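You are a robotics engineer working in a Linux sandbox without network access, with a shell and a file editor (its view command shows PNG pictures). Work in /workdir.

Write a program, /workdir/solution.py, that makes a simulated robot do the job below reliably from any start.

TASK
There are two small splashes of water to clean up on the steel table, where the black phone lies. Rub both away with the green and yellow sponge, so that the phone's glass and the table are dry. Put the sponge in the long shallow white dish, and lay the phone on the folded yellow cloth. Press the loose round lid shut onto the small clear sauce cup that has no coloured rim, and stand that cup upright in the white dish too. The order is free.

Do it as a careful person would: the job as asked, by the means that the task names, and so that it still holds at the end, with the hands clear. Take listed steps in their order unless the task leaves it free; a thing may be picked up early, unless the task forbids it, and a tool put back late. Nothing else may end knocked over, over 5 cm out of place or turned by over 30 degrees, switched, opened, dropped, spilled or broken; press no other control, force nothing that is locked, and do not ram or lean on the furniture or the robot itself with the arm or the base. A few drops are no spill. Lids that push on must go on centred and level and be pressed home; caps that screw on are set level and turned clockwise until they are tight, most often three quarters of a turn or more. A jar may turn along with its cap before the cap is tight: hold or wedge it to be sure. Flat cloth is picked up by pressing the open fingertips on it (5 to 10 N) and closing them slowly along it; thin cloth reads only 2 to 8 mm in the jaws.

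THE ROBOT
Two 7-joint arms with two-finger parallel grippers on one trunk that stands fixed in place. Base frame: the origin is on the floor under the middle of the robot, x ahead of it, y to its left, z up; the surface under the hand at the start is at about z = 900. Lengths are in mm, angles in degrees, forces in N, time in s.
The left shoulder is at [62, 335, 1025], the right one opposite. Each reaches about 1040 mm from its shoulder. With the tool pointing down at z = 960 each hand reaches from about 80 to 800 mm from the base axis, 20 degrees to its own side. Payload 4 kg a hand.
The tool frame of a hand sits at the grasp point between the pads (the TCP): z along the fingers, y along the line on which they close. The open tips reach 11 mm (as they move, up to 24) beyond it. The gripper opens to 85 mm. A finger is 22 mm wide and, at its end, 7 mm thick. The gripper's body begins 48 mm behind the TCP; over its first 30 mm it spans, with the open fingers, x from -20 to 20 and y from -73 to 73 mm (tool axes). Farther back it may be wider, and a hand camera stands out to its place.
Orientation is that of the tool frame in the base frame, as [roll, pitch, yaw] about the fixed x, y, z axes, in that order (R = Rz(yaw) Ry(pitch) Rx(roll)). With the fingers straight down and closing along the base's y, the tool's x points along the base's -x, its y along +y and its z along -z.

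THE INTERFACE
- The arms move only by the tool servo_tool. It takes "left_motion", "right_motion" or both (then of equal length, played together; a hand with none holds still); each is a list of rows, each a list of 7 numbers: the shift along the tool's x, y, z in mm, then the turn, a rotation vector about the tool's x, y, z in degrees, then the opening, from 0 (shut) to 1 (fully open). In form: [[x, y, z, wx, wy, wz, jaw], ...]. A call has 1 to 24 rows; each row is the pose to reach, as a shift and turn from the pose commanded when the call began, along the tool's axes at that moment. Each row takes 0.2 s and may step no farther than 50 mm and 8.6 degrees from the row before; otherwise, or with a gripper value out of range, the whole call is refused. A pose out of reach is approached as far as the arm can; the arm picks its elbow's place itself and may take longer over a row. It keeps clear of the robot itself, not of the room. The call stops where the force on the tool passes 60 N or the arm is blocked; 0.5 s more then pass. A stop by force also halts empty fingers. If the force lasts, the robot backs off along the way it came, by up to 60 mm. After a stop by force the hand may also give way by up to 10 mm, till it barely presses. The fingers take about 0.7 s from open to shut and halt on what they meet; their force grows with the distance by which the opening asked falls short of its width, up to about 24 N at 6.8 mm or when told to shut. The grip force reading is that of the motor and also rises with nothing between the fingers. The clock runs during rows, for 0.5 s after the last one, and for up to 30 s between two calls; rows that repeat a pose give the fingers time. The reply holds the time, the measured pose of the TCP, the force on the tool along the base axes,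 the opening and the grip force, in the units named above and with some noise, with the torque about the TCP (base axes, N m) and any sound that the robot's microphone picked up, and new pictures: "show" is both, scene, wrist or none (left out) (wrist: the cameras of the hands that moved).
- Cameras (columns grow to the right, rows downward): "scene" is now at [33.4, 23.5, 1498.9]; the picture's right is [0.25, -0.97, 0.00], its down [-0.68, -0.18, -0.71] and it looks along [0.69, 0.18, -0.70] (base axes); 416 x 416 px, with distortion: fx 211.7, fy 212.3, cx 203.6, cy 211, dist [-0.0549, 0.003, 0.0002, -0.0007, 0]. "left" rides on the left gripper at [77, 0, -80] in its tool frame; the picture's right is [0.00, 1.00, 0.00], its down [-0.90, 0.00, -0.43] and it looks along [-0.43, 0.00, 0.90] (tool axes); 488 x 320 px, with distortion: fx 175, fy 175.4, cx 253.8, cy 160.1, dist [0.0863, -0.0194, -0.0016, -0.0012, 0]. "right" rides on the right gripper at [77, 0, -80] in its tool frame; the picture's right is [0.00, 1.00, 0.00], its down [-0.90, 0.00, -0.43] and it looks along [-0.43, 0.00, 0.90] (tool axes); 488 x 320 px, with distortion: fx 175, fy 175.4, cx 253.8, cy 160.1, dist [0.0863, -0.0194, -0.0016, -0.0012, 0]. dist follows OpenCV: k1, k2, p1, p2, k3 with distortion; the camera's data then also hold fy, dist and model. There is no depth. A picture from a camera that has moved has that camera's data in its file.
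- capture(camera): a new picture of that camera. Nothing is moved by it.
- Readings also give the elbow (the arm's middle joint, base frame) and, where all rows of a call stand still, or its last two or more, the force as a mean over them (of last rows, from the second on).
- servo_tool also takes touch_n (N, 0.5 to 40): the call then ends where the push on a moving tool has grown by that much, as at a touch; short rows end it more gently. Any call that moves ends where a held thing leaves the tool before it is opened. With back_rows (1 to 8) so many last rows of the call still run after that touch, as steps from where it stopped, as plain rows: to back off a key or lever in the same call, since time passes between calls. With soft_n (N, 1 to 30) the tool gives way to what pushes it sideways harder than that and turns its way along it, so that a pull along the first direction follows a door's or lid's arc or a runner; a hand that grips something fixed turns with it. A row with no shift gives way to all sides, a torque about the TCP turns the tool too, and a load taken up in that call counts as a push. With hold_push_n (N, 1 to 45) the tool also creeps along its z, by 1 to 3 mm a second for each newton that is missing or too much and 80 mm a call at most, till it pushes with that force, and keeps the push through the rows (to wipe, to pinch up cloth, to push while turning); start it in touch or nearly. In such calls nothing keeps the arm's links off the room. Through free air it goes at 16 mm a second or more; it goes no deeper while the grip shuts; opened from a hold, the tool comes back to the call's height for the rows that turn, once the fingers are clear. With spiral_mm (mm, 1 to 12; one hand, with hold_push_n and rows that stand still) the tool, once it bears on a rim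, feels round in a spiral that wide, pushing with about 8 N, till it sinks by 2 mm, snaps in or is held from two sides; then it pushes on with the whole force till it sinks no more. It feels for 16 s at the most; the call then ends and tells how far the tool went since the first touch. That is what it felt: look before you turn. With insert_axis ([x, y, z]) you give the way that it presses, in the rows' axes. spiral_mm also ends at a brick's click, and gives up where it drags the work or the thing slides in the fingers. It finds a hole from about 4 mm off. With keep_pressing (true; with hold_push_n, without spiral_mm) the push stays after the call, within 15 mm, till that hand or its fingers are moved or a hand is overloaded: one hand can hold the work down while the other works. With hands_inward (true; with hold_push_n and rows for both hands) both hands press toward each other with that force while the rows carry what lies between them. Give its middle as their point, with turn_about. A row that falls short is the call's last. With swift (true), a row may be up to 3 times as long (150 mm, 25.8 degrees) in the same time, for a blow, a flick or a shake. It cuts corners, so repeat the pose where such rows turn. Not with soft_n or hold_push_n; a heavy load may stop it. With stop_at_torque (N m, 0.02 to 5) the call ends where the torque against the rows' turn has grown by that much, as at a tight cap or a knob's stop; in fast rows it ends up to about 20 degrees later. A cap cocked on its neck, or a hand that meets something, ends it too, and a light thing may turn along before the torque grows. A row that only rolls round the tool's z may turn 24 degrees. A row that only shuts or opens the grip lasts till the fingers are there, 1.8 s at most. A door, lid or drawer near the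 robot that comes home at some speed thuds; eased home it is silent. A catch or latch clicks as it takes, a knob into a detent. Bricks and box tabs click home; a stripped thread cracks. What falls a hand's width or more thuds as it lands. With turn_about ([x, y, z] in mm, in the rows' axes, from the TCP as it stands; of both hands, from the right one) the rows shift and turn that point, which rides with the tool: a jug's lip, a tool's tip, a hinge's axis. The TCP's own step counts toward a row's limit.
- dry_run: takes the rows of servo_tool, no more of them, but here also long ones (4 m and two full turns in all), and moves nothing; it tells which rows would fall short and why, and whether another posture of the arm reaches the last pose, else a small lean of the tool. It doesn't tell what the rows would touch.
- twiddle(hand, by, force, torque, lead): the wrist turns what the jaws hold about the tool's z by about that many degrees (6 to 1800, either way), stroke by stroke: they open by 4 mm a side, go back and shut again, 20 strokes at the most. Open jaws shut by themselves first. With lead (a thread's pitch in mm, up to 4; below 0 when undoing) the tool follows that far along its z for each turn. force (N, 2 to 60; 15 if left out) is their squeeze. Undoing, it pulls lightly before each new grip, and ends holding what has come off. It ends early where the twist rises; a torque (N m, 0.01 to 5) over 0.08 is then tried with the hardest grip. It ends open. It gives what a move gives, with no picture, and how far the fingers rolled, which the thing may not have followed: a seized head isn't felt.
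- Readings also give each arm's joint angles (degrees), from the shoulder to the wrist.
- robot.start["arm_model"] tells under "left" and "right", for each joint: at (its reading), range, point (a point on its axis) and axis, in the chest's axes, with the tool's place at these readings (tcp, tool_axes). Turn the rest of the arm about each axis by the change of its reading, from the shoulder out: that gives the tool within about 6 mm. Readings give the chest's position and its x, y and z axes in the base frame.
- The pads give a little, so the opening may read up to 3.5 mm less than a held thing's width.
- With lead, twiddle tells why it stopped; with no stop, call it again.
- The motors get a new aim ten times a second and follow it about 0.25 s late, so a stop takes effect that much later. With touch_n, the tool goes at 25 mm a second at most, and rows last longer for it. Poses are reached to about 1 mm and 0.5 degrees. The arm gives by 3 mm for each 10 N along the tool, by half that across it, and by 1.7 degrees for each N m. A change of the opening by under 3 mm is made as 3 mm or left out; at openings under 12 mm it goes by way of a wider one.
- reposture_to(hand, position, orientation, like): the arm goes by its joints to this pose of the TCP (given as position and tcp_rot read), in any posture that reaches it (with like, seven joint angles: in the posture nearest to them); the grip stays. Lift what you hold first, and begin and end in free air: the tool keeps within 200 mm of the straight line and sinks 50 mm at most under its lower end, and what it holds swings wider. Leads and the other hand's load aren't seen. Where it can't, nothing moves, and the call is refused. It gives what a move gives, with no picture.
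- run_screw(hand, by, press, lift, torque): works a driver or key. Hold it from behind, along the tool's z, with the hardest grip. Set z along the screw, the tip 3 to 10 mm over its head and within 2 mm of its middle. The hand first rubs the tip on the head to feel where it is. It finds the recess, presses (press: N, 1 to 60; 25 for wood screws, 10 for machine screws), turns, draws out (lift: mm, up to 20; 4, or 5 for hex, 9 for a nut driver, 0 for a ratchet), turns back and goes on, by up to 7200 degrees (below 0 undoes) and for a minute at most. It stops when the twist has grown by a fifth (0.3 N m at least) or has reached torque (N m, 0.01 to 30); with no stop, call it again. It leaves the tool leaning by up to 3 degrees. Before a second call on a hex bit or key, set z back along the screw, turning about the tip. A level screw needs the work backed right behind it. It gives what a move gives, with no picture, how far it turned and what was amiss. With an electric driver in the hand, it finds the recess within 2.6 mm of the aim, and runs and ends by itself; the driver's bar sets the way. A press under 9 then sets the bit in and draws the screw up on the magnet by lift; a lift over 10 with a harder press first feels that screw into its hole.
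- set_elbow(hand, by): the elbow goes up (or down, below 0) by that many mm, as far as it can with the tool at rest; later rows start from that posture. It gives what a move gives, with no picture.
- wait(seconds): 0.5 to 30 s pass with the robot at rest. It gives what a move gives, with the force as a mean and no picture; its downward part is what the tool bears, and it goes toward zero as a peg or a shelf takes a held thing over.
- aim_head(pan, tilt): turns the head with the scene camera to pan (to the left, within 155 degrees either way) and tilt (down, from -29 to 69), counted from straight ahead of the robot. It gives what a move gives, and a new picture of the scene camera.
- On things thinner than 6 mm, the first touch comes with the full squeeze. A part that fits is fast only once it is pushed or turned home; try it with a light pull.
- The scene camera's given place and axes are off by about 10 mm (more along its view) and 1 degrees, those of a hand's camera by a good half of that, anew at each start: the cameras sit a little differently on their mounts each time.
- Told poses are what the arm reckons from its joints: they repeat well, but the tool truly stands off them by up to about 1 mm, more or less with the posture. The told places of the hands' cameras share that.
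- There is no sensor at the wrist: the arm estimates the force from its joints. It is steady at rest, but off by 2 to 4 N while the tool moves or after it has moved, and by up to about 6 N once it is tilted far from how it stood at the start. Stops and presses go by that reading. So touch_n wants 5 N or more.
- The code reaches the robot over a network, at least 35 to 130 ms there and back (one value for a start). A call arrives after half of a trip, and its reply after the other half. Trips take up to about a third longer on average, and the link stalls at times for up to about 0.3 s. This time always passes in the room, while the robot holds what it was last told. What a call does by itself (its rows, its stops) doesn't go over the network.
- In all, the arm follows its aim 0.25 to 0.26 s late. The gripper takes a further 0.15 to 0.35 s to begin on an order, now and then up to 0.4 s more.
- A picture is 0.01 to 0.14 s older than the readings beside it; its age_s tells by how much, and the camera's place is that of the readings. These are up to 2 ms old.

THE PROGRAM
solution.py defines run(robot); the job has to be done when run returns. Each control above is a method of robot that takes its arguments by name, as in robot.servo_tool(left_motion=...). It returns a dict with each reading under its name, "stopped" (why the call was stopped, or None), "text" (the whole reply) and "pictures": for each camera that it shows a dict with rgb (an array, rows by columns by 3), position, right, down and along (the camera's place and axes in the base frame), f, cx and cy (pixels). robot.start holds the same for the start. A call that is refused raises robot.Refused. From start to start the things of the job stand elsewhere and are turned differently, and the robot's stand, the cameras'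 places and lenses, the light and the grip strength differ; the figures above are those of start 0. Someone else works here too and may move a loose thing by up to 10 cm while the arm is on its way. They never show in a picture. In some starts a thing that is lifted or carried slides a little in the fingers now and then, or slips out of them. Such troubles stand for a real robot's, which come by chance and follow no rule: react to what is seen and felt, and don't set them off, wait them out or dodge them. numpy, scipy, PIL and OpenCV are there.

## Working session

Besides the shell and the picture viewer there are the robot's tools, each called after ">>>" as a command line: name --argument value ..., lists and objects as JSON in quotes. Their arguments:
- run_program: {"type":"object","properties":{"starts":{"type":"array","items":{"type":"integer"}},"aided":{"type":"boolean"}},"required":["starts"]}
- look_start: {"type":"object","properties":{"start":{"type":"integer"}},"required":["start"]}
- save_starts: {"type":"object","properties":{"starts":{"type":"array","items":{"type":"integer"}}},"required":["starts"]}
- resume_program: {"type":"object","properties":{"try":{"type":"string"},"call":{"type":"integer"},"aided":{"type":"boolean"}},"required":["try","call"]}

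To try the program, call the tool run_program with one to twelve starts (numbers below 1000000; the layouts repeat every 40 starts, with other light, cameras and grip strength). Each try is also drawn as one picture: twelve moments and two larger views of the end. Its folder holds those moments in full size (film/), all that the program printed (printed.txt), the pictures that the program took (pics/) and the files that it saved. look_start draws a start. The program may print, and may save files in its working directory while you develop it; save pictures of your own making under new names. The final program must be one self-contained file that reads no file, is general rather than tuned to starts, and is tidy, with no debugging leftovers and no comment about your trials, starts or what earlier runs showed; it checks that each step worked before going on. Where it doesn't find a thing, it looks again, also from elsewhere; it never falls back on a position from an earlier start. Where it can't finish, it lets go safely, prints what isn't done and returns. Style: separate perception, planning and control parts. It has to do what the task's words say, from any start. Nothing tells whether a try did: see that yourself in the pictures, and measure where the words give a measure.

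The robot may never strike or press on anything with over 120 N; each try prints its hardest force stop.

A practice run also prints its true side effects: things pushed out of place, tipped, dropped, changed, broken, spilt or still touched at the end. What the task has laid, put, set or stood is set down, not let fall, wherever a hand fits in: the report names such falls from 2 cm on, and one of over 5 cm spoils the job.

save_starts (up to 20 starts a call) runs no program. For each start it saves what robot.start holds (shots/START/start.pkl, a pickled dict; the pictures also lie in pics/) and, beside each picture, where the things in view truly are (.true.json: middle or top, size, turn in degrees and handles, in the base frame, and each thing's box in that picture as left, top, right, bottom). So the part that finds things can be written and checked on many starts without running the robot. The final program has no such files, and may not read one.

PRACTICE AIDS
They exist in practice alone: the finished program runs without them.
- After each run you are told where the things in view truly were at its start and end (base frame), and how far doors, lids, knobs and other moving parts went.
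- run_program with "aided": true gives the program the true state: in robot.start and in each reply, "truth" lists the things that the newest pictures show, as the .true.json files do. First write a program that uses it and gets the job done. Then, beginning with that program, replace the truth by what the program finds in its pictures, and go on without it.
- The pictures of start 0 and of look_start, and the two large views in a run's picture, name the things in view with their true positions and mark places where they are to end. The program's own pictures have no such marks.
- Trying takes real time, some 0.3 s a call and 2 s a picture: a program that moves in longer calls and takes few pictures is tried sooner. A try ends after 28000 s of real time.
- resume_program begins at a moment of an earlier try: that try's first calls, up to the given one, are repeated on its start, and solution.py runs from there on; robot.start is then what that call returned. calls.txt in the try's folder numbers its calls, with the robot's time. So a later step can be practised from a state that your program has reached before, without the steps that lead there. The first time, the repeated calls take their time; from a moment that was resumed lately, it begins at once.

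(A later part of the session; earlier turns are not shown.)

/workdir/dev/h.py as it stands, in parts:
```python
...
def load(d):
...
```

```bash
cd /workdir; head -14 runs/011_start0/printed.txt | cut -c1-170; cd dev; python3 -c "
import pickle,cv2,numpy as np
L=pickle.load(open('../runs/011_start0/log.pkl','rb'))
ims=[]
for r in L:
    if r['tag'] in('before','after','hook','pulled','grip','lift','touch','open','end'):
        im=r['pictures']['right']['rgb'][:,:,::-1].copy()
        if r['tag'] in('before','after'): im=np.clip((im.astype(float)-np.median(im[20:140,180:320]))*4+128,0,255).astype('u1')
        cv2.putText(im,r['tag'],(4,16),0,0.55,(0,255,255),2); ims.append(im)
cv2.imwrite('v.png',np.vstack([np.hstack(ims[i:i+3]) for i in (0,3,6)]))
"
```

```text
on phone right t 119.0 p [ 776.1 -189.9  944.5] err [ 0.1 -0.9  3.5] aerr [-0.3 -0.3  0. ] F [ 2.1 -0.3  4.2] T [0.0, 0.15, 0.15] open 46.8 gf 6.6 q [11.  59.  -0.5 29.6 
wipe right t 122.6 p [ 766.7 -163.3  943. ] err [ 0.5 -2.7  2. ] aerr [-0.4 -0.2  0. ] F [ 1.6 -2.7  2.5] T [0.1, 0.23, 0.04] open 46.8 gf 5.9 q [13.4 58.2 -0.3 31.5  1.1
 {'centre': [772.0, -161.0, 904.0], 'yaw': 18.0, 'tilt': 0, 'foot_top_z': [900.0, 909.0]}
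on phone right t 127.8 p [ 776.3 -189.7  942. ] err [ 0.3 -0.7  4. ] aerr [-0.1 -0.3  0.1] F [2.6 1.4 5.8] T [-0.17, 0.31, 0.27] open 47.2 gf 6.8 q [10.9 58.9 -0.6 30.3  
wipe right t 131.3 p [ 766.6 -164.2  941.5] err [ 0.4 -3.6  3.5] aerr [-0.3 -0.3 -0.1] F [ 4.2 -3.8  4.3] T [0.35, 0.51, 0.02] open 47.2 gf 6.8 q [13.4 58.1 -0.2 32.2  1.
 {'centre': [765.0, -147.0, 904.0], 'yaw': 19.0, 'tilt': 0, 'foot_top_z': [900.0, 909.0]}
on phone right t 135.7 p [ 776.8 -189.8  940.8] err [ 0.8 -0.8  5.8] aerr [-0.1 -0.4  0.1] F [1.8 0.4 7.4] T [-0.02, 0.04, 0.07] open 47.2 gf 6.9 q [10.9 58.9 -0.5 30.7  
wipe right t 139.3 p [ 767.5 -164.3  939.5] err [ 1.3 -3.7  4.5] aerr [-0.3 -0.4 -0.1] F [ 2.  -4.5  5.4] T [0.36, 0.08, 0.16] open 47.2 gf 6.8 q [13.4 58.1 -0.1 32.5  1.
 {'centre': [759.0, -134.0, 904.0], 'yaw': 20.0, 'tilt': 0, 'foot_top_z': [900.0, 909.0]}
press right t 147.3 p [520.5 -20.5 930.7] err [ 0.5 -0.5  3.7] aerr [ 0.  -0.5  0.2] F [ 1.2 -0.5  8.2] T [0.07, 0.18, 0.27] open 47.5 gf 7.9 q [ 31.8  38.4  -3.9  73.1  
{'centre': [522.0, 59.0, 916.0], 'corners': [[567.0, 29.0, 917.0], [567.0, 89.0, 903.0], [477.0, 89.0, 903.0], [477.0, 29.0, 903.0]], 'top_z': 932.0}
pre {'centre': [759.0, -134.0, 904.0], 'yaw': 20.0, 'tilt': 0, 'foot_top_z': [900.0, 909.0]}
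hook right t 165.6 p [ 812.8 -116.6  915.9] err [-0.1 -2.2 -0.2] aerr [-0.2 -0.1 -0.1] F [2.5 0.9 2.3] T [0.08, 0.6, 0.34] open 84.8 gf 0.0 q [13.5 58.  -5.3 40.5  3.4 59
hook {'centre': [759.0, -134.0, 904.0], 'yaw': 20.0, 'tilt': 0, 'foot_top_z': [900.0, 909.0]}
```

View /workdir/dev/v.png

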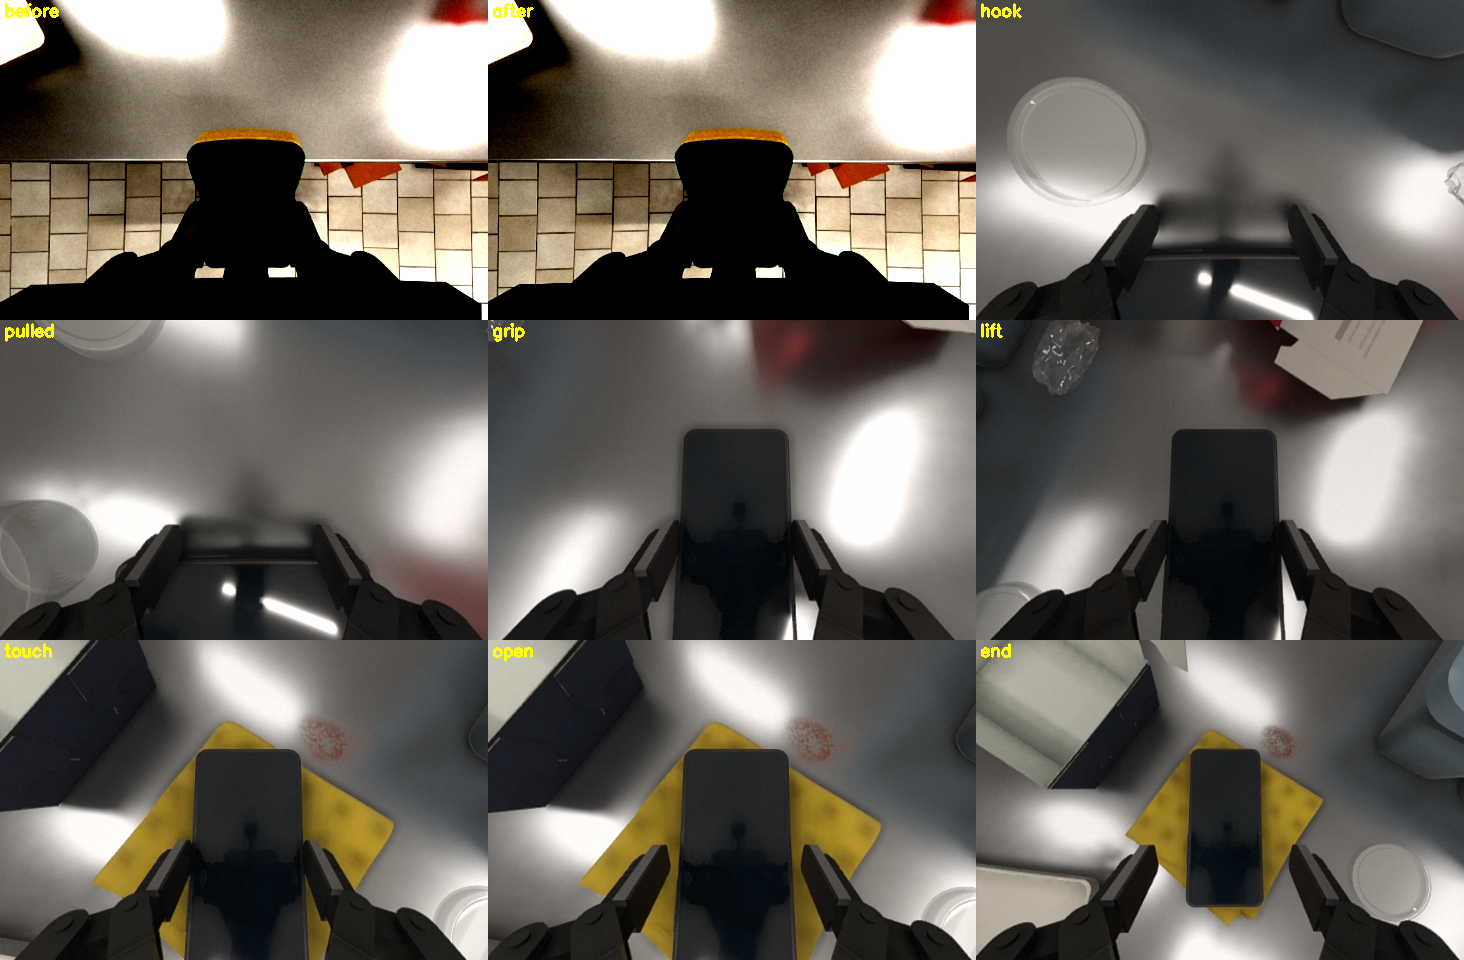

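```bash
cd /workdir; ls; ls src dev runs; cat src/10_model.py; cat src/20_perception.py
```

```text
dev
pics
runs
shots
solution.py
src
start0
dev:
core0.py
e1.py
e2.py
e3.py
e4.py
e5.py
e6.py
e7.py
e8.py
h.py
kin.py
m1.png
m2.png
mont.py
p1.py
sheet.py
t1.py
tab.py
tab2.py
v.png
v2.png
v3.py
v4.py
vis0.py

runs:
002_start1
004_start0
005_start0
006_start0
007_start0
008_start0
009_start0
009_start1
009_start13
009_start3
009_start4
009_start8
010_start0
011_start0

src:
10_model.py
20_perception.py
"""Dry the phone and the table with the sponge, shut the sauce cup, and put everything away.

The file has five parts: the models of the hand and the things, perception, planning, control and
the job itself.  Lengths are in mm, angles in degrees, forces in N, all in the robot's base frame.
"""
import math
from dataclasses import dataclass, replace

import cv2
import numpy as np
from scipy.optimize import least_squares
from scipy.spatial.transform import Rotation

# ======================================================================================
# Models
# ======================================================================================

TABLE = 900.0
WORK_AREA = (300.0, 960.0, -400.0, 640.0)  # x from, x to, y from, y to
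FULL_OPENING = 85.0
FINGER_HALF_WIDTH = 11.0
CAMERA_IN_TOOL = np.array([77.0, 0.0, -80.0])
CAMERA_LEAN = 25.5  # with this lean of the tool the hand camera looks straight down
UP = np.array([0.0, 0.0, 1.0])


@dataclass(frozen=True)
class Shape:
    """A thing's outline from above (a rounded rectangle or a circle) and how it shows."""
    name: str
    half_length: float
    half_width: float
    corner: float
    height: float      # of the whole thing
    top: float         # height of the outline
    foot: float        # height of the outline where the side wall faces the camera
    tone: str          # the measure in which the inside exceeds the outside
    least_score: float

    @property
    def round(self):
        return self.corner >= self.half_length


SPONGE = Shape("sponge", 45.0, 31.0, 7.0, 32.0, 32.0, 32.0, "green", 0.40)
PHONE = Shape("phone", 78.0, 37.0, 9.0, 9.0, 8.0, 1.0, "dark", 0.40)
DISH = Shape("dish", 130.0, 65.0, 10.0, 25.0, 24.5, 24.5, "light", 0.35)
LID = Shape("lid", 37.5, 37.5, 37.5, 9.5, 8.0, 1.0, "light", 0.35)
CUP = Shape("cup", 29.0, 29.0, 29.0, 39.0, 1.5, 1.5, "light", 0.22)
CLOTH = Shape("cloth", 82.0, 82.0, 8.0, 21.0, 14.0, 14.0, "yellow", 0.0)


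@dataclass(frozen=True)
class Thing:
    """Where a thing is: its middle, the direction of its length and the level it stands on."""
    shape: Shape
    xy: np.ndarray
    yaw: float = 0.0
    base: float = TABLE
    score: float = 1.0

    def distance(self, points):
        """Signed distance of points from the outline, negative inside."""
        shape = self.shape
        local = np.abs((np.asarray(points)[..., :2] - self.xy) @ turn2(self.yaw))
        over = local - [shape.half_length - shape.corner, shape.half_width - shape.corner]
        return (np.linalg.norm(np.maximum(over, 0), axis=-1)
                + np.minimum(over.max(axis=-1), 0) - shape.corner)

    def outline(self, spacing):
        """Points on the outline, and their outward normals."""
        shape = self.shape
        flat = np.array([shape.half_length, shape.half_width]) - shape.corner
        points, normals = [], []
        for quarter in range(4):
            corner = flat * np.sign(direction(90 * quarter + 45))
            steps = max(2, round(shape.corner * math.pi / 2 / spacing))
            for angle in 90 * (quarter + (np.arange(steps) + 0.5) / steps):
                normals.append(direction(angle))
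                points.append(corner + shape.corner * normals[-1])
            side = flat * np.sign(direction(90 * quarter + 135)) - corner
            steps = round(np.linalg.norm(side) / spacing)
            for part in (np.arange(steps) + 0.5) / max(steps, 1):
                normals.append(direction(90 * quarter + 90))
                points.append(corner + part * side + shape.corner * normals[-1])
        turn = turn2(self.yaw)
        return self.xy + np.array(points) @ turn.T, np.array(normals) @ turn.T


def direction(angle):
    return np.array([math.cos(math.radians(angle)), math.sin(math.radians(angle))])


def bearing(vector):
    return math.degrees(math.atan2(vector[1], vector[0]))


def wrap(angle, period=360.0):
    return (angle + period / 2) % period - period / 2


def turn2(angle):
    return np.array([direction(angle), direction(angle + 90)]).T


def at_height(xy, z):
    xy = np.asarray(xy, float)
    return np.concatenate([xy, np.broadcast_to(z, xy.shape[:-1])[..., None]], axis=-1)


def tool_axes(heading, lean):
    """Tool axes with the camera's side toward `heading` and the fingers leaning that way too."""
    ahead, tilt = at_height(direction(heading), 0.0), math.radians(lean)
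    x = ahead * math.cos(tilt) + UP * math.sin(tilt)
    z = ahead * math.sin(tilt) - UP * math.cos(tilt)
    return np.array([x, np.cross(z, x), z]).T


def tip_reach(opening):
    """How far the fingertips reach beyond the TCP; they swing on links as they close."""
    link = 57.15
    return 24.2 - link + math.sqrt(link ** 2 - (opening / 2 - 5) ** 2)


# ======================================================================================
# Perception
# ======================================================================================

class View:
    """A picture from a hand camera, with the camera's pose corrected for its true mount."""

    def __init__(self, hand, picture, tcp, axes, opening):
        self.hand, self.tcp, self.tool, self.opening = hand, tcp, axes, opening
        self.rgb = np.ascontiguousarray(picture["rgb"])
        self.told_origin = np.array(picture["position"], float)
        told = np.array([picture["right"], picture["down"], picture["along"]], float).T
        self.told_axes = Rotation.from_matrix(told).as_matrix()
        self.matrix = np.array([[picture["f"], 0, picture["cx"]],
                                [0, picture.get("fy", picture["f"]), picture["cy"]], [0, 0, 1.0]])
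        self.dist = np.array(picture.get("dist", np.zeros(5)), float)
        self.set_mount(np.zeros(6))

    def pose(self, mount):
        """The camera's origin and axes for a mount error (shift and turn, in its own axes)."""
        turn = Rotation.from_rotvec(np.radians(mount[3:])).as_matrix()
        return self.told_origin + self.told_axes @ mount[:3], self.told_axes @ turn

    def set_mount(self, mount):
        self.origin, self.axes = self.pose(mount)
        self.clear = self._clear_of_fingers()

    def _clear_of_fingers(self):
        tip, half = tip_reach(self.opening), self.opening / 2
        pad = [(12, half, tip), (-12, half, tip), (12, half + 10, tip),
               (12, half, tip - 38), (-12, half, tip - 38), (14, half + 20, tip - 38)]
        links = [(20, half - 8, tip - 38), (-20, half - 8, tip - 38), (20, half + 22, tip - 36),
                 (20, 78, -65), (20, 8, -70), (-20, 8, -70)]
        body = [(36, 0, -66), (36, 40, -66), (-20, 0, -66), (-20, 40, -66)]
        clear = np.ones(self.rgb.shape[:2], np.uint8)
        for part in (pad, links, body):
            for side in (-1, 1):
                corners = self.tcp + (np.array(part, float) * [1, side, 1]) @ self.tool.T
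                hull = cv2.convexHull(np.stack(self.project(corners), -1).astype(np.int32))
                cv2.fillConvexPoly(clear, hull, 0)
        return cv2.erode(clear, np.ones((9, 9), np.uint8))

    def project(self, points):
        local = (points - self.origin) @ self.axes
        depth = np.maximum(local[..., 2], 1e-3)
        x, y = np.clip(local[..., 0] / depth, -9, 9), np.clip(local[..., 1] / depth, -9, 9)
        k1, k2, p1, p2, k3 = self.dist
        r2 = np.minimum(x * x + y * y, 3.2)
        radial = 1 + r2 * (k1 + r2 * (k2 + r2 * k3))
        u = x * radial + 2 * p1 * x * y + p2 * (r2 + 2 * x * x)
        v = y * radial + p1 * (r2 + 2 * y * y) + 2 * p2 * x * y
        return ((self.matrix[0, 0] * u + self.matrix[0, 2]).astype(np.float32),
                (self.matrix[1, 1] * v + self.matrix[1, 2]).astype(np.float32))

    def sample(self, points):
        """Colours at a 2-D array of points, and which of the points are in clear view."""
        u, v = self.project(points)
        colours = cv2.remap(self.rgb.astype(np.float32), u, v, cv2.INTER_CUBIC,
                            borderMode=cv2.BORDER_REPLICATE)
        return np.maximum(colours, 0), cv2.remap(self.clear, u, v, cv2.INTER_NEAREST) > 0


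class Grid:
    """A level raster over a part of the table; rows run along x, columns along y."""

    def __init__(self, area, cell):
        self.cell = cell
        xs, ys = np.arange(area[0], area[1], cell), np.arange(area[2], area[3], cell)
        self.xy = np.stack(np.meshgrid(xs, ys, indexing="ij"), -1)

    @classmethod
    def around(cls, xy, radius, cell):
        return cls((xy[0] - radius, xy[0] + radius, xy[1] - radius, xy[1] + radius), cell)

    def render(self, view, z):
        return view.sample(at_height(self.xy, z))


def tone(colours, kind):
    """One number for each colour, free of the exposure."""
    red, green, blue = np.moveaxis(np.log(colours + 10.0), -1, 0)
    if kind == "green":
        return green - red
    if kind == "yellow":
        return np.minimum(red, green) - blue
    light = (red + 2 * green + blue) / 4
    return light if kind == "light" else -light


def blur(image, sigma):
    return cv2.GaussianBlur(image, (0, 0), sigma)


def slopes(image):
    return np.stack([cv2.Sobel(image, cv2.CV_32F, 0, 1), cv2.Sobel(image, cv2.CV_32F, 1, 0)], -1) / 8


def edge_field(views, grid, z, kind):
    """Directions of the sharp edges at height z, averaged over the views, and how well seen.

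    The steel's soft highlights are filtered out, and what is left of them moves between views.
    """
    total = np.zeros(grid.xy.shape, np.float32)
    count = np.zeros(grid.xy.shape[:2], np.float32)
    for view in views:
        colours, seen = grid.render(view, z)
        level = tone(colours, kind)
        slope = slopes(blur(level, 0.9) - 0.8 * blur(level, 3.0))
        slope /= np.linalg.norm(slope, axis=-1, keepdims=True) + 0.012
        total += slope * seen[..., None]
        count += seen
    return total / np.maximum(count, 1)[..., None], np.minimum(count, 1)


def match_outline(views, shape, grid, yaws, base=TABLE, allowed=None):
    """The place on the grid where the shape's outline is best borne out by the views."""
    field, seen = edge_field(views, grid, base + shape.top, shape.tone)
    half = math.ceil(math.hypot(shape.half_length, shape.half_width) / grid.cell) + 1
    best = None
    for yaw in yaws:
        points, normals = Thing(shape, np.zeros(2), yaw).outline(grid.cell / 2)
        cells = tuple(np.round(points / grid.cell).astype(int).T + half)
        kernels = np.zeros((3, 2 * half + 1, 2 * half + 1), np.float32)
        for kernel, weights in zip(kernels, (-normals[:, 0], -normals[:, 1], 1.0)):
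            np.add.at(kernel, cells, weights / len(points))
        along_x, along_y, share = (
            cv2.filter2D(layer, -1, kernel, borderType=cv2.BORDER_CONSTANT)
            for layer, kernel in zip((field[..., 0], field[..., 1], seen), kernels))
        scores = (along_x + along_y) / np.maximum(share, 0.75)
        if allowed is not None:
            scores[~allowed] = -1
        peak = np.unravel_index(scores.argmax(), scores.shape)
        if best is None or scores[peak] > best.score:
            best = Thing(shape, grid.xy[peak], float(yaw), base, float(scores[peak]))
    return best


def trace_outline(view, thing, reach):
    """Edge points within `reach` of the thing's outline: rays in camera axes, and their heights."""
    shape = thing.shape
    points, normals = thing.outline(2.5)
    wall_seen = np.sum((view.origin[:2] - points) * normals, axis=1) > 0
    heights = thing.base + np.where(wall_seen, shape.foot, shape.top)
    pixel = (view.origin[2] - thing.base - shape.top) / view.matrix[0, 0]
    step, margin = pixel / 4, 8
    offsets = step * np.arange(-math.ceil(reach / step) - margin, math.ceil(reach / step) + margin + 1)
    lines = points[:, None] + normals[:, None] * offsets[:, None]
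    colours, seen = view.sample(at_height(lines, heights[:, None]))
    level = cv2.GaussianBlur(tone(colours, shape.tone), (0, 0), 2.5, sigmaY=0.7)
    fall = -np.gradient(level, axis=1) * 4
    peak = fall[:, margin:-margin].argmax(axis=1) + margin
    before, top, after = (fall[np.arange(len(points)), peak + k] for k in (-1, 0, 1))
    good = seen.all(axis=1) & (top > 0.012) & (top >= before) & (top >= after)
    offset = offsets[peak] + step * 0.5 * (after - before) / np.maximum(2 * top - before - after, 1e-9)
    edge = at_height(points + normals * offset[:, None], heights)[good]
    return (edge - view.origin) @ view.axes, heights[good]


def on_level(origin, axes, rays, heights):
    rays = rays @ axes.T
    return origin[:2] + rays[:, :2] * ((heights - origin[2]) / rays[:, 2])[:, None]


def moved(thing, change):
    return replace(thing, xy=thing.xy + change[:2], yaw=thing.yaw + change[2])


def refine(views, thing):
    """Fit the thing's place to its edges, to a fraction of a pixel."""
    for reach in (4.0, 2.5):
        edge = np.concatenate([on_level(view.origin, view.axes, *trace_outline(view, thing, reach))
                               for view in views])
        if len(edge) < 20:
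            break

        def misfit(change):
            return np.append(moved(thing, change).distance(edge) - change[3], change / [20, 20, 20, 0.5])

        thing = moved(thing, least_squares(misfit, np.zeros(4), loss="cauchy", f_scale=0.5).x)
    return thing


def find(views, shape, grid, base=TABLE, others=(), yaws=None):
    """The thing of that shape in the grid's area, away from the other things, or None."""
    if yaws is None:
        yaws = [0.0] if shape.round else np.arange(0, 180, 90 * grid.cell / shape.half_length)
    allowed = np.ones(grid.xy.shape[:2], bool)
    for other in others:
        allowed &= other.distance(grid.xy) > 0.6 * shape.half_width
    thing = match_outline(views, shape, grid, yaws, base, allowed)
    return refine(views, thing) if thing.score >= shape.least_score else None


def calibrate(views, things):
    """The mount errors of the hand cameras, from how the things' outlines shift between views."""
    hands = sorted({view.hand for view in views})
    sightings = []
    for view in views:
        for index, thing in enumerate(things):
            grid = Grid.around(thing.xy, math.hypot(thing.shape.half_length, thing.shape.half_width) + 30, 2.5)
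            near = np.linalg.norm(grid.xy - thing.xy, axis=-1) < 22
            local = match_outline([view], thing.shape, grid, thing.yaw + np.array([-2, 0, 2]), allowed=near)
            if local.score > 0.8 * thing.shape.least_score:
                sightings.append((view, index, refine([view], local)))

    def unpack(values):
        mounts = dict(zip(hands, values[:6 * len(hands)].reshape(-1, 6)))
        return mounts, values[6 * len(hands):].reshape(-1, 4)

    def misfit(values):
        mounts, changes = unpack(values)
        poses = {view: view.pose(mounts[view.hand]) for view in views}
        parts = [moved(things[index], changes[index]).distance(on_level(*poses[view], *edge))
                 - changes[index][3] for view, index, edge in edges]
        parts += [mount / [5, 5, 5, 0.5, 0.5, 0.5] for mount in mounts.values()]
        return np.concatenate(parts + [(changes / [30, 30, 10, 0.5]).ravel()])

    edges = [(view, index, trace_outline(view, local, 2.5)) for view, index, local in sightings]
    values = np.zeros(6 * len(hands) + 4 * len(things))
    for scale in (4.0, 0.7):
        values = least_squares(misfit, values, loss="cauchy", f_scale=scale, max_nfev=25).x
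    return unpack(values)[0]
```

```bash
cd /workdir; cat dev/core0.py; cat dev/h.py; cat dev/t1.py; cat dev/e6.py; cat dev/sheet.py
```

```text
import numpy as np, pickle, cv2, math
from scipy.spatial.transform import Rotation as Rot

def tool_rot(heading, lean=0.0, lean_dir=None):
    """heading: direction of tool +x (camera side); lean: fingers point toward lean_dir by that angle"""
    h=math.radians(heading)
    R=np.array([[math.cos(h),math.sin(h),0],[math.sin(h),-math.cos(h),0],[0,0,-1.0]])
    if lean:
        d=math.radians(heading if lean_dir is None else lean_dir)
        R=Rot.from_rotvec(math.radians(lean)*np.array([math.sin(d),-math.cos(d),0])).as_matrix()@R
    return R

LOG=[]
class Arm:
    def __init__(s,robot,name,reply=None):
        s.robot=robot; s.name=name; s.read(reply or robot.start); s.jaw=min(1,s.opening/85)
        s.cp=s.p.copy(); s.cR=s.R.copy()
    def read(s,r):
        n=s.name; s.last=r
        s.p=np.array(r[n+'_position'],float); s.R=Rot.from_euler('xyz',r[n+'_tcp_rot'],degrees=True).as_matrix()
        s.F=np.array(r[n+'_force']); s.opening=r[n+'_opening']; s.q=np.array(r[n+'_joint angles']); s.gf=r[n+'_gripper_force']
    def rows(s,poses,jaw=None):
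        jaw=s.jaw if jaw is None else jaw
        return [list(s.cR.T@(p-s.cp))+list(Rot.from_matrix(s.cR.T@R).as_rotvec(degrees=True))+[jaw] for p,R in poses]
    def send(s,poses,jaw=None,**kw):
        rows=[[float(v) for v in r] for r in s.rows(poses,jaw)]
        r=s.robot.servo_tool(**{s.name+'_motion':rows},**kw)
        if jaw is not None: s.jaw=jaw
        s.read(r); s.cp,s.cR=poses[-1][0].copy(),poses[-1][1].copy()
        if r['stopped']: s.cp,s.cR=s.p.copy(),s.R.copy()
        return r
    def line(s,p,R=None,step=45,turn=8,p0=None,R0=None):
        p0=s.cp if p0 is None else p0; R0=s.cR if R0 is None else R0
        R=R0 if R is None else R; p=np.array(p,float)
        w=Rot.from_matrix(R0.T@R).as_rotvec()
        n=max(1,math.ceil(np.linalg.norm(p-p0)/step),math.ceil(np.degrees(np.linalg.norm(w))/turn))
        return [(p0+(p-p0)*k/n,R0@Rot.from_rotvec(w*k/n).as_matrix()) for k in range(1,n+1)]
    def go(s,p,R=None,jaw=None,step=45,turn=8,**kw):
        P=s.line(p,R,step,turn)
        for i in range(0,len(P),20):
            r=s.send(P[i:i+20],jaw,**kw)
            if r['stopped']: break
        return r
    def grip(s,w,n=1,**kw):
        return s.send([(s.cp,s.cR)]*n,w/85,**kw)
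    def say(s,tag=''):
        r=s.last
        print(tag,s.name,'t',r.get('time'),'p',s.p,'err',np.round(s.p-s.cp,1),'aerr',np.round(Rot.from_matrix(s.R@s.cR.T).as_rotvec(degrees=True),1),'F',s.F,'T',r[s.name+'_ft_torque'],'open',s.opening,'gf',s.gf,'q',s.q,'stop',r['stopped'])
def snap(robot,cam,tag=''):
    r=robot.capture(camera=cam); r['tag']=tag; LOG.append(r); return r
def dump():
    pickle.dump(LOG,open('log.pkl','wb'))
np.set_printoptions(suppress=True,linewidth=250)
def tr(r,name):
    for t in r.get('truth',[]):
        if t['name']==name and 'centre' in t: return {k:v for k,v in t.items() if k not in('name','box','size')}
def extra(r):
    return [l for l in r['text'].split('\n') if not l.startswith(('left','right','chest','head','time'))]
def tip(w): return 24.2-57.15*(1-math.sqrt(1-((w/2-5)/57.15)**2))
def tcp_for(c,h,lean,w,zt,dx=1.5):
    th=math.radians(lean); t=tip(w)
    a=t*math.sin(th)-11*math.cos(th)*min(1,lean/15)+dx
    return np.array([c[0]-a*math.cos(math.radians(h)),c[1]-a*math.sin(math.radians(h)),zt+t*math.cos(th)+11*math.sin(th)])
import pickle,glob,sys,time
exec(open('/workdir/src/10_model.py').read()); exec(open('/workdir/src/20_perception.py').read())
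np.set_printoptions(suppress=True,linewidth=200,precision=2)
NAMES={'sponge':'sponge','phone':'mobile phone','dish':'ladle rest','lid':'sauce cup lid','cup':'sauce cup','cloth':'folded cleaning cloth'}
def load(d):
    L=pickle.load(open(d+'/log.pkl','rb')); V=[]; T={}
    for r in L[1:]:
        cam=list(r['pictures'])[0]
        for t in r['truth']:
            if 'centre' in t: T[t['name']]=t
        if cam=='scene': continue
        v=View(cam,r['pictures'][cam],r['p'],r['R'],r['open']); v.tag=r['tag']; V.append(v)
    return V,T
def err(th,T):
    if th is None: return 'NONE'
    t=T[NAMES[th.shape.name]]; s=f"{th.shape.name} {th.score:.2f} {np.round(th.xy-t['centre'][:2],1)}"
    if 'yaw' in t and not th.shape.round: s+=f" {wrap(th.yaw-t['yaw']-90,180):.1f}"
    return s
def show(im): return np.clip(im,0,255).astype('u1')[::-1,::-1]
from h import *
for d in sorted(glob.glob('../runs/009_*')):
    V,T=load(d); S=[v for v in V if v.tag=='survey']; t0=time.time()
    G=Grid(WORK_AREA,5.0); th=[find(S,s,G) for s in (SPONGE,PHONE,DISH,LID)]
    print(d,'coarse',*[err(t,T) for t in th],sep=' | ')
    t1=time.time(); M=calibrate(S,[t for t in th if t]); t2=time.time()
    for v in V: v.set_mount(M[v.hand])
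    print('  ',M)
    G=Grid(WORK_AREA,2.5); th=[find(S,s,G) for s in (SPONGE,PHONE,DISH,LID,CUP)]
    print('   fine',*[err(t,T) for t in th],sep=' | ')
    o=[]
    for t in th:
        if t is None: continue
        for v in V:
            if v.tag==NAMES[t.shape.name]: o.append(err(find([v],t.shape,Grid.around(t.xy,200,2.0)),T))
    print('   close',*o,sep=' | ')
    print('   t',round(t1-t0,1),round(t2-t1,1),round(time.time()-t2,1))
def view_pose(c,h,lean=25.5):
    R=tool_rot(h,lean); return np.array(c,float)-R@np.array([77,0,-80.]),R
SH={'left':np.array([62,335.]),'right':np.array([62,-335.])}
def run(robot):
    L=Arm(robot,'left'); R=Arm(robot,'right')
    LOG.append(robot.start); T={}
    def see(a,tag):
        r=snap(robot,a.name,tag); r['p']=a.p.copy(); r['R']=a.R.copy(); r['open']=a.opening
        for t in r['truth']:
            if 'centre' in t: T[t['name']]=t
        return r
    L.go([400,400,1200],tool_rot(-90)); R.go([400,-380,1220],tool_rot(90))
    L.go([400,450,1200],tool_rot(0)); R.go([400,-420,1220],tool_rot(0))
    r=robot.aim_head(pan=3,tilt=45); r['tag']='head'; LOG.append(r)
    for t in r['truth']:
        if 'centre' in t: T[t['name']]=t
    def close(a,name,hh=185,back=0):
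        if name not in T: return
        c=np.array(T[name]['centre'][:2]); d=c-SH[a.name]; h=math.degrees(math.atan2(d[1],d[0])); d/=np.linalg.norm(d)
        far=np.linalg.norm(c-SH[a.name]); back=max(back,far-820)
        a.go(*view_pose(list(c-d*back)+[900+hh],h)); see(a,name)
    for c,h in [((450,-170,1230),-10),((640,-190,1230),-25),((700,-30,1220),30),((560,20,1230),75),((420,0,1230),25)]:
        R.go(*view_pose(c,h)); see(R,'survey')
    for n in ['sauce cup','sauce cup lid','mobile phone','sponge']: close(R,n,back=20)
    R.go(R.cp+[0,0,100]); R.go([400,-420,1220],tool_rot(0))
    for c,h in [((430,380,1230),10),((600,330,1230),30),((690,120,1220),-25),((540,60,1230),-75),((400,170,1230),-20)]:
        L.go(*view_pose(c,h)); see(L,'survey')
    close(L,'sauce cup',back=20); close(L,'ladle rest',230,40)
    dump()
import sys,cv2,glob,numpy as np,os
# sheet.py out scale ncols files...
out=sys.argv[1]; sc=float(sys.argv[2]); n=int(sys.argv[3])
ims=[]
for f in sys.argv[4:]:
    im=cv2.imread(f); im=cv2.resize(im,None,fx=sc,fy=sc,interpolation=cv2.INTER_CUBIC if sc>1 else cv2.INTER_AREA)
    cv2.putText(im,os.path.basename(f)[:-4],(4,16),0,0.55,(0,255,255),2); ims.append(im)
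H=max(i.shape[0] for i in ims);W=max(i.shape[1] for i in ims)
ims=[cv2.copyMakeBorder(i,0,H-i.shape[0],0,W-i.shape[1],0) for i in ims]
while len(ims)%n: ims.append(ims[0]*0)
cv2.imwrite(out,np.vstack([np.hstack(ims[i:i+n]) for i in range(0,len(ims),n)]))
```

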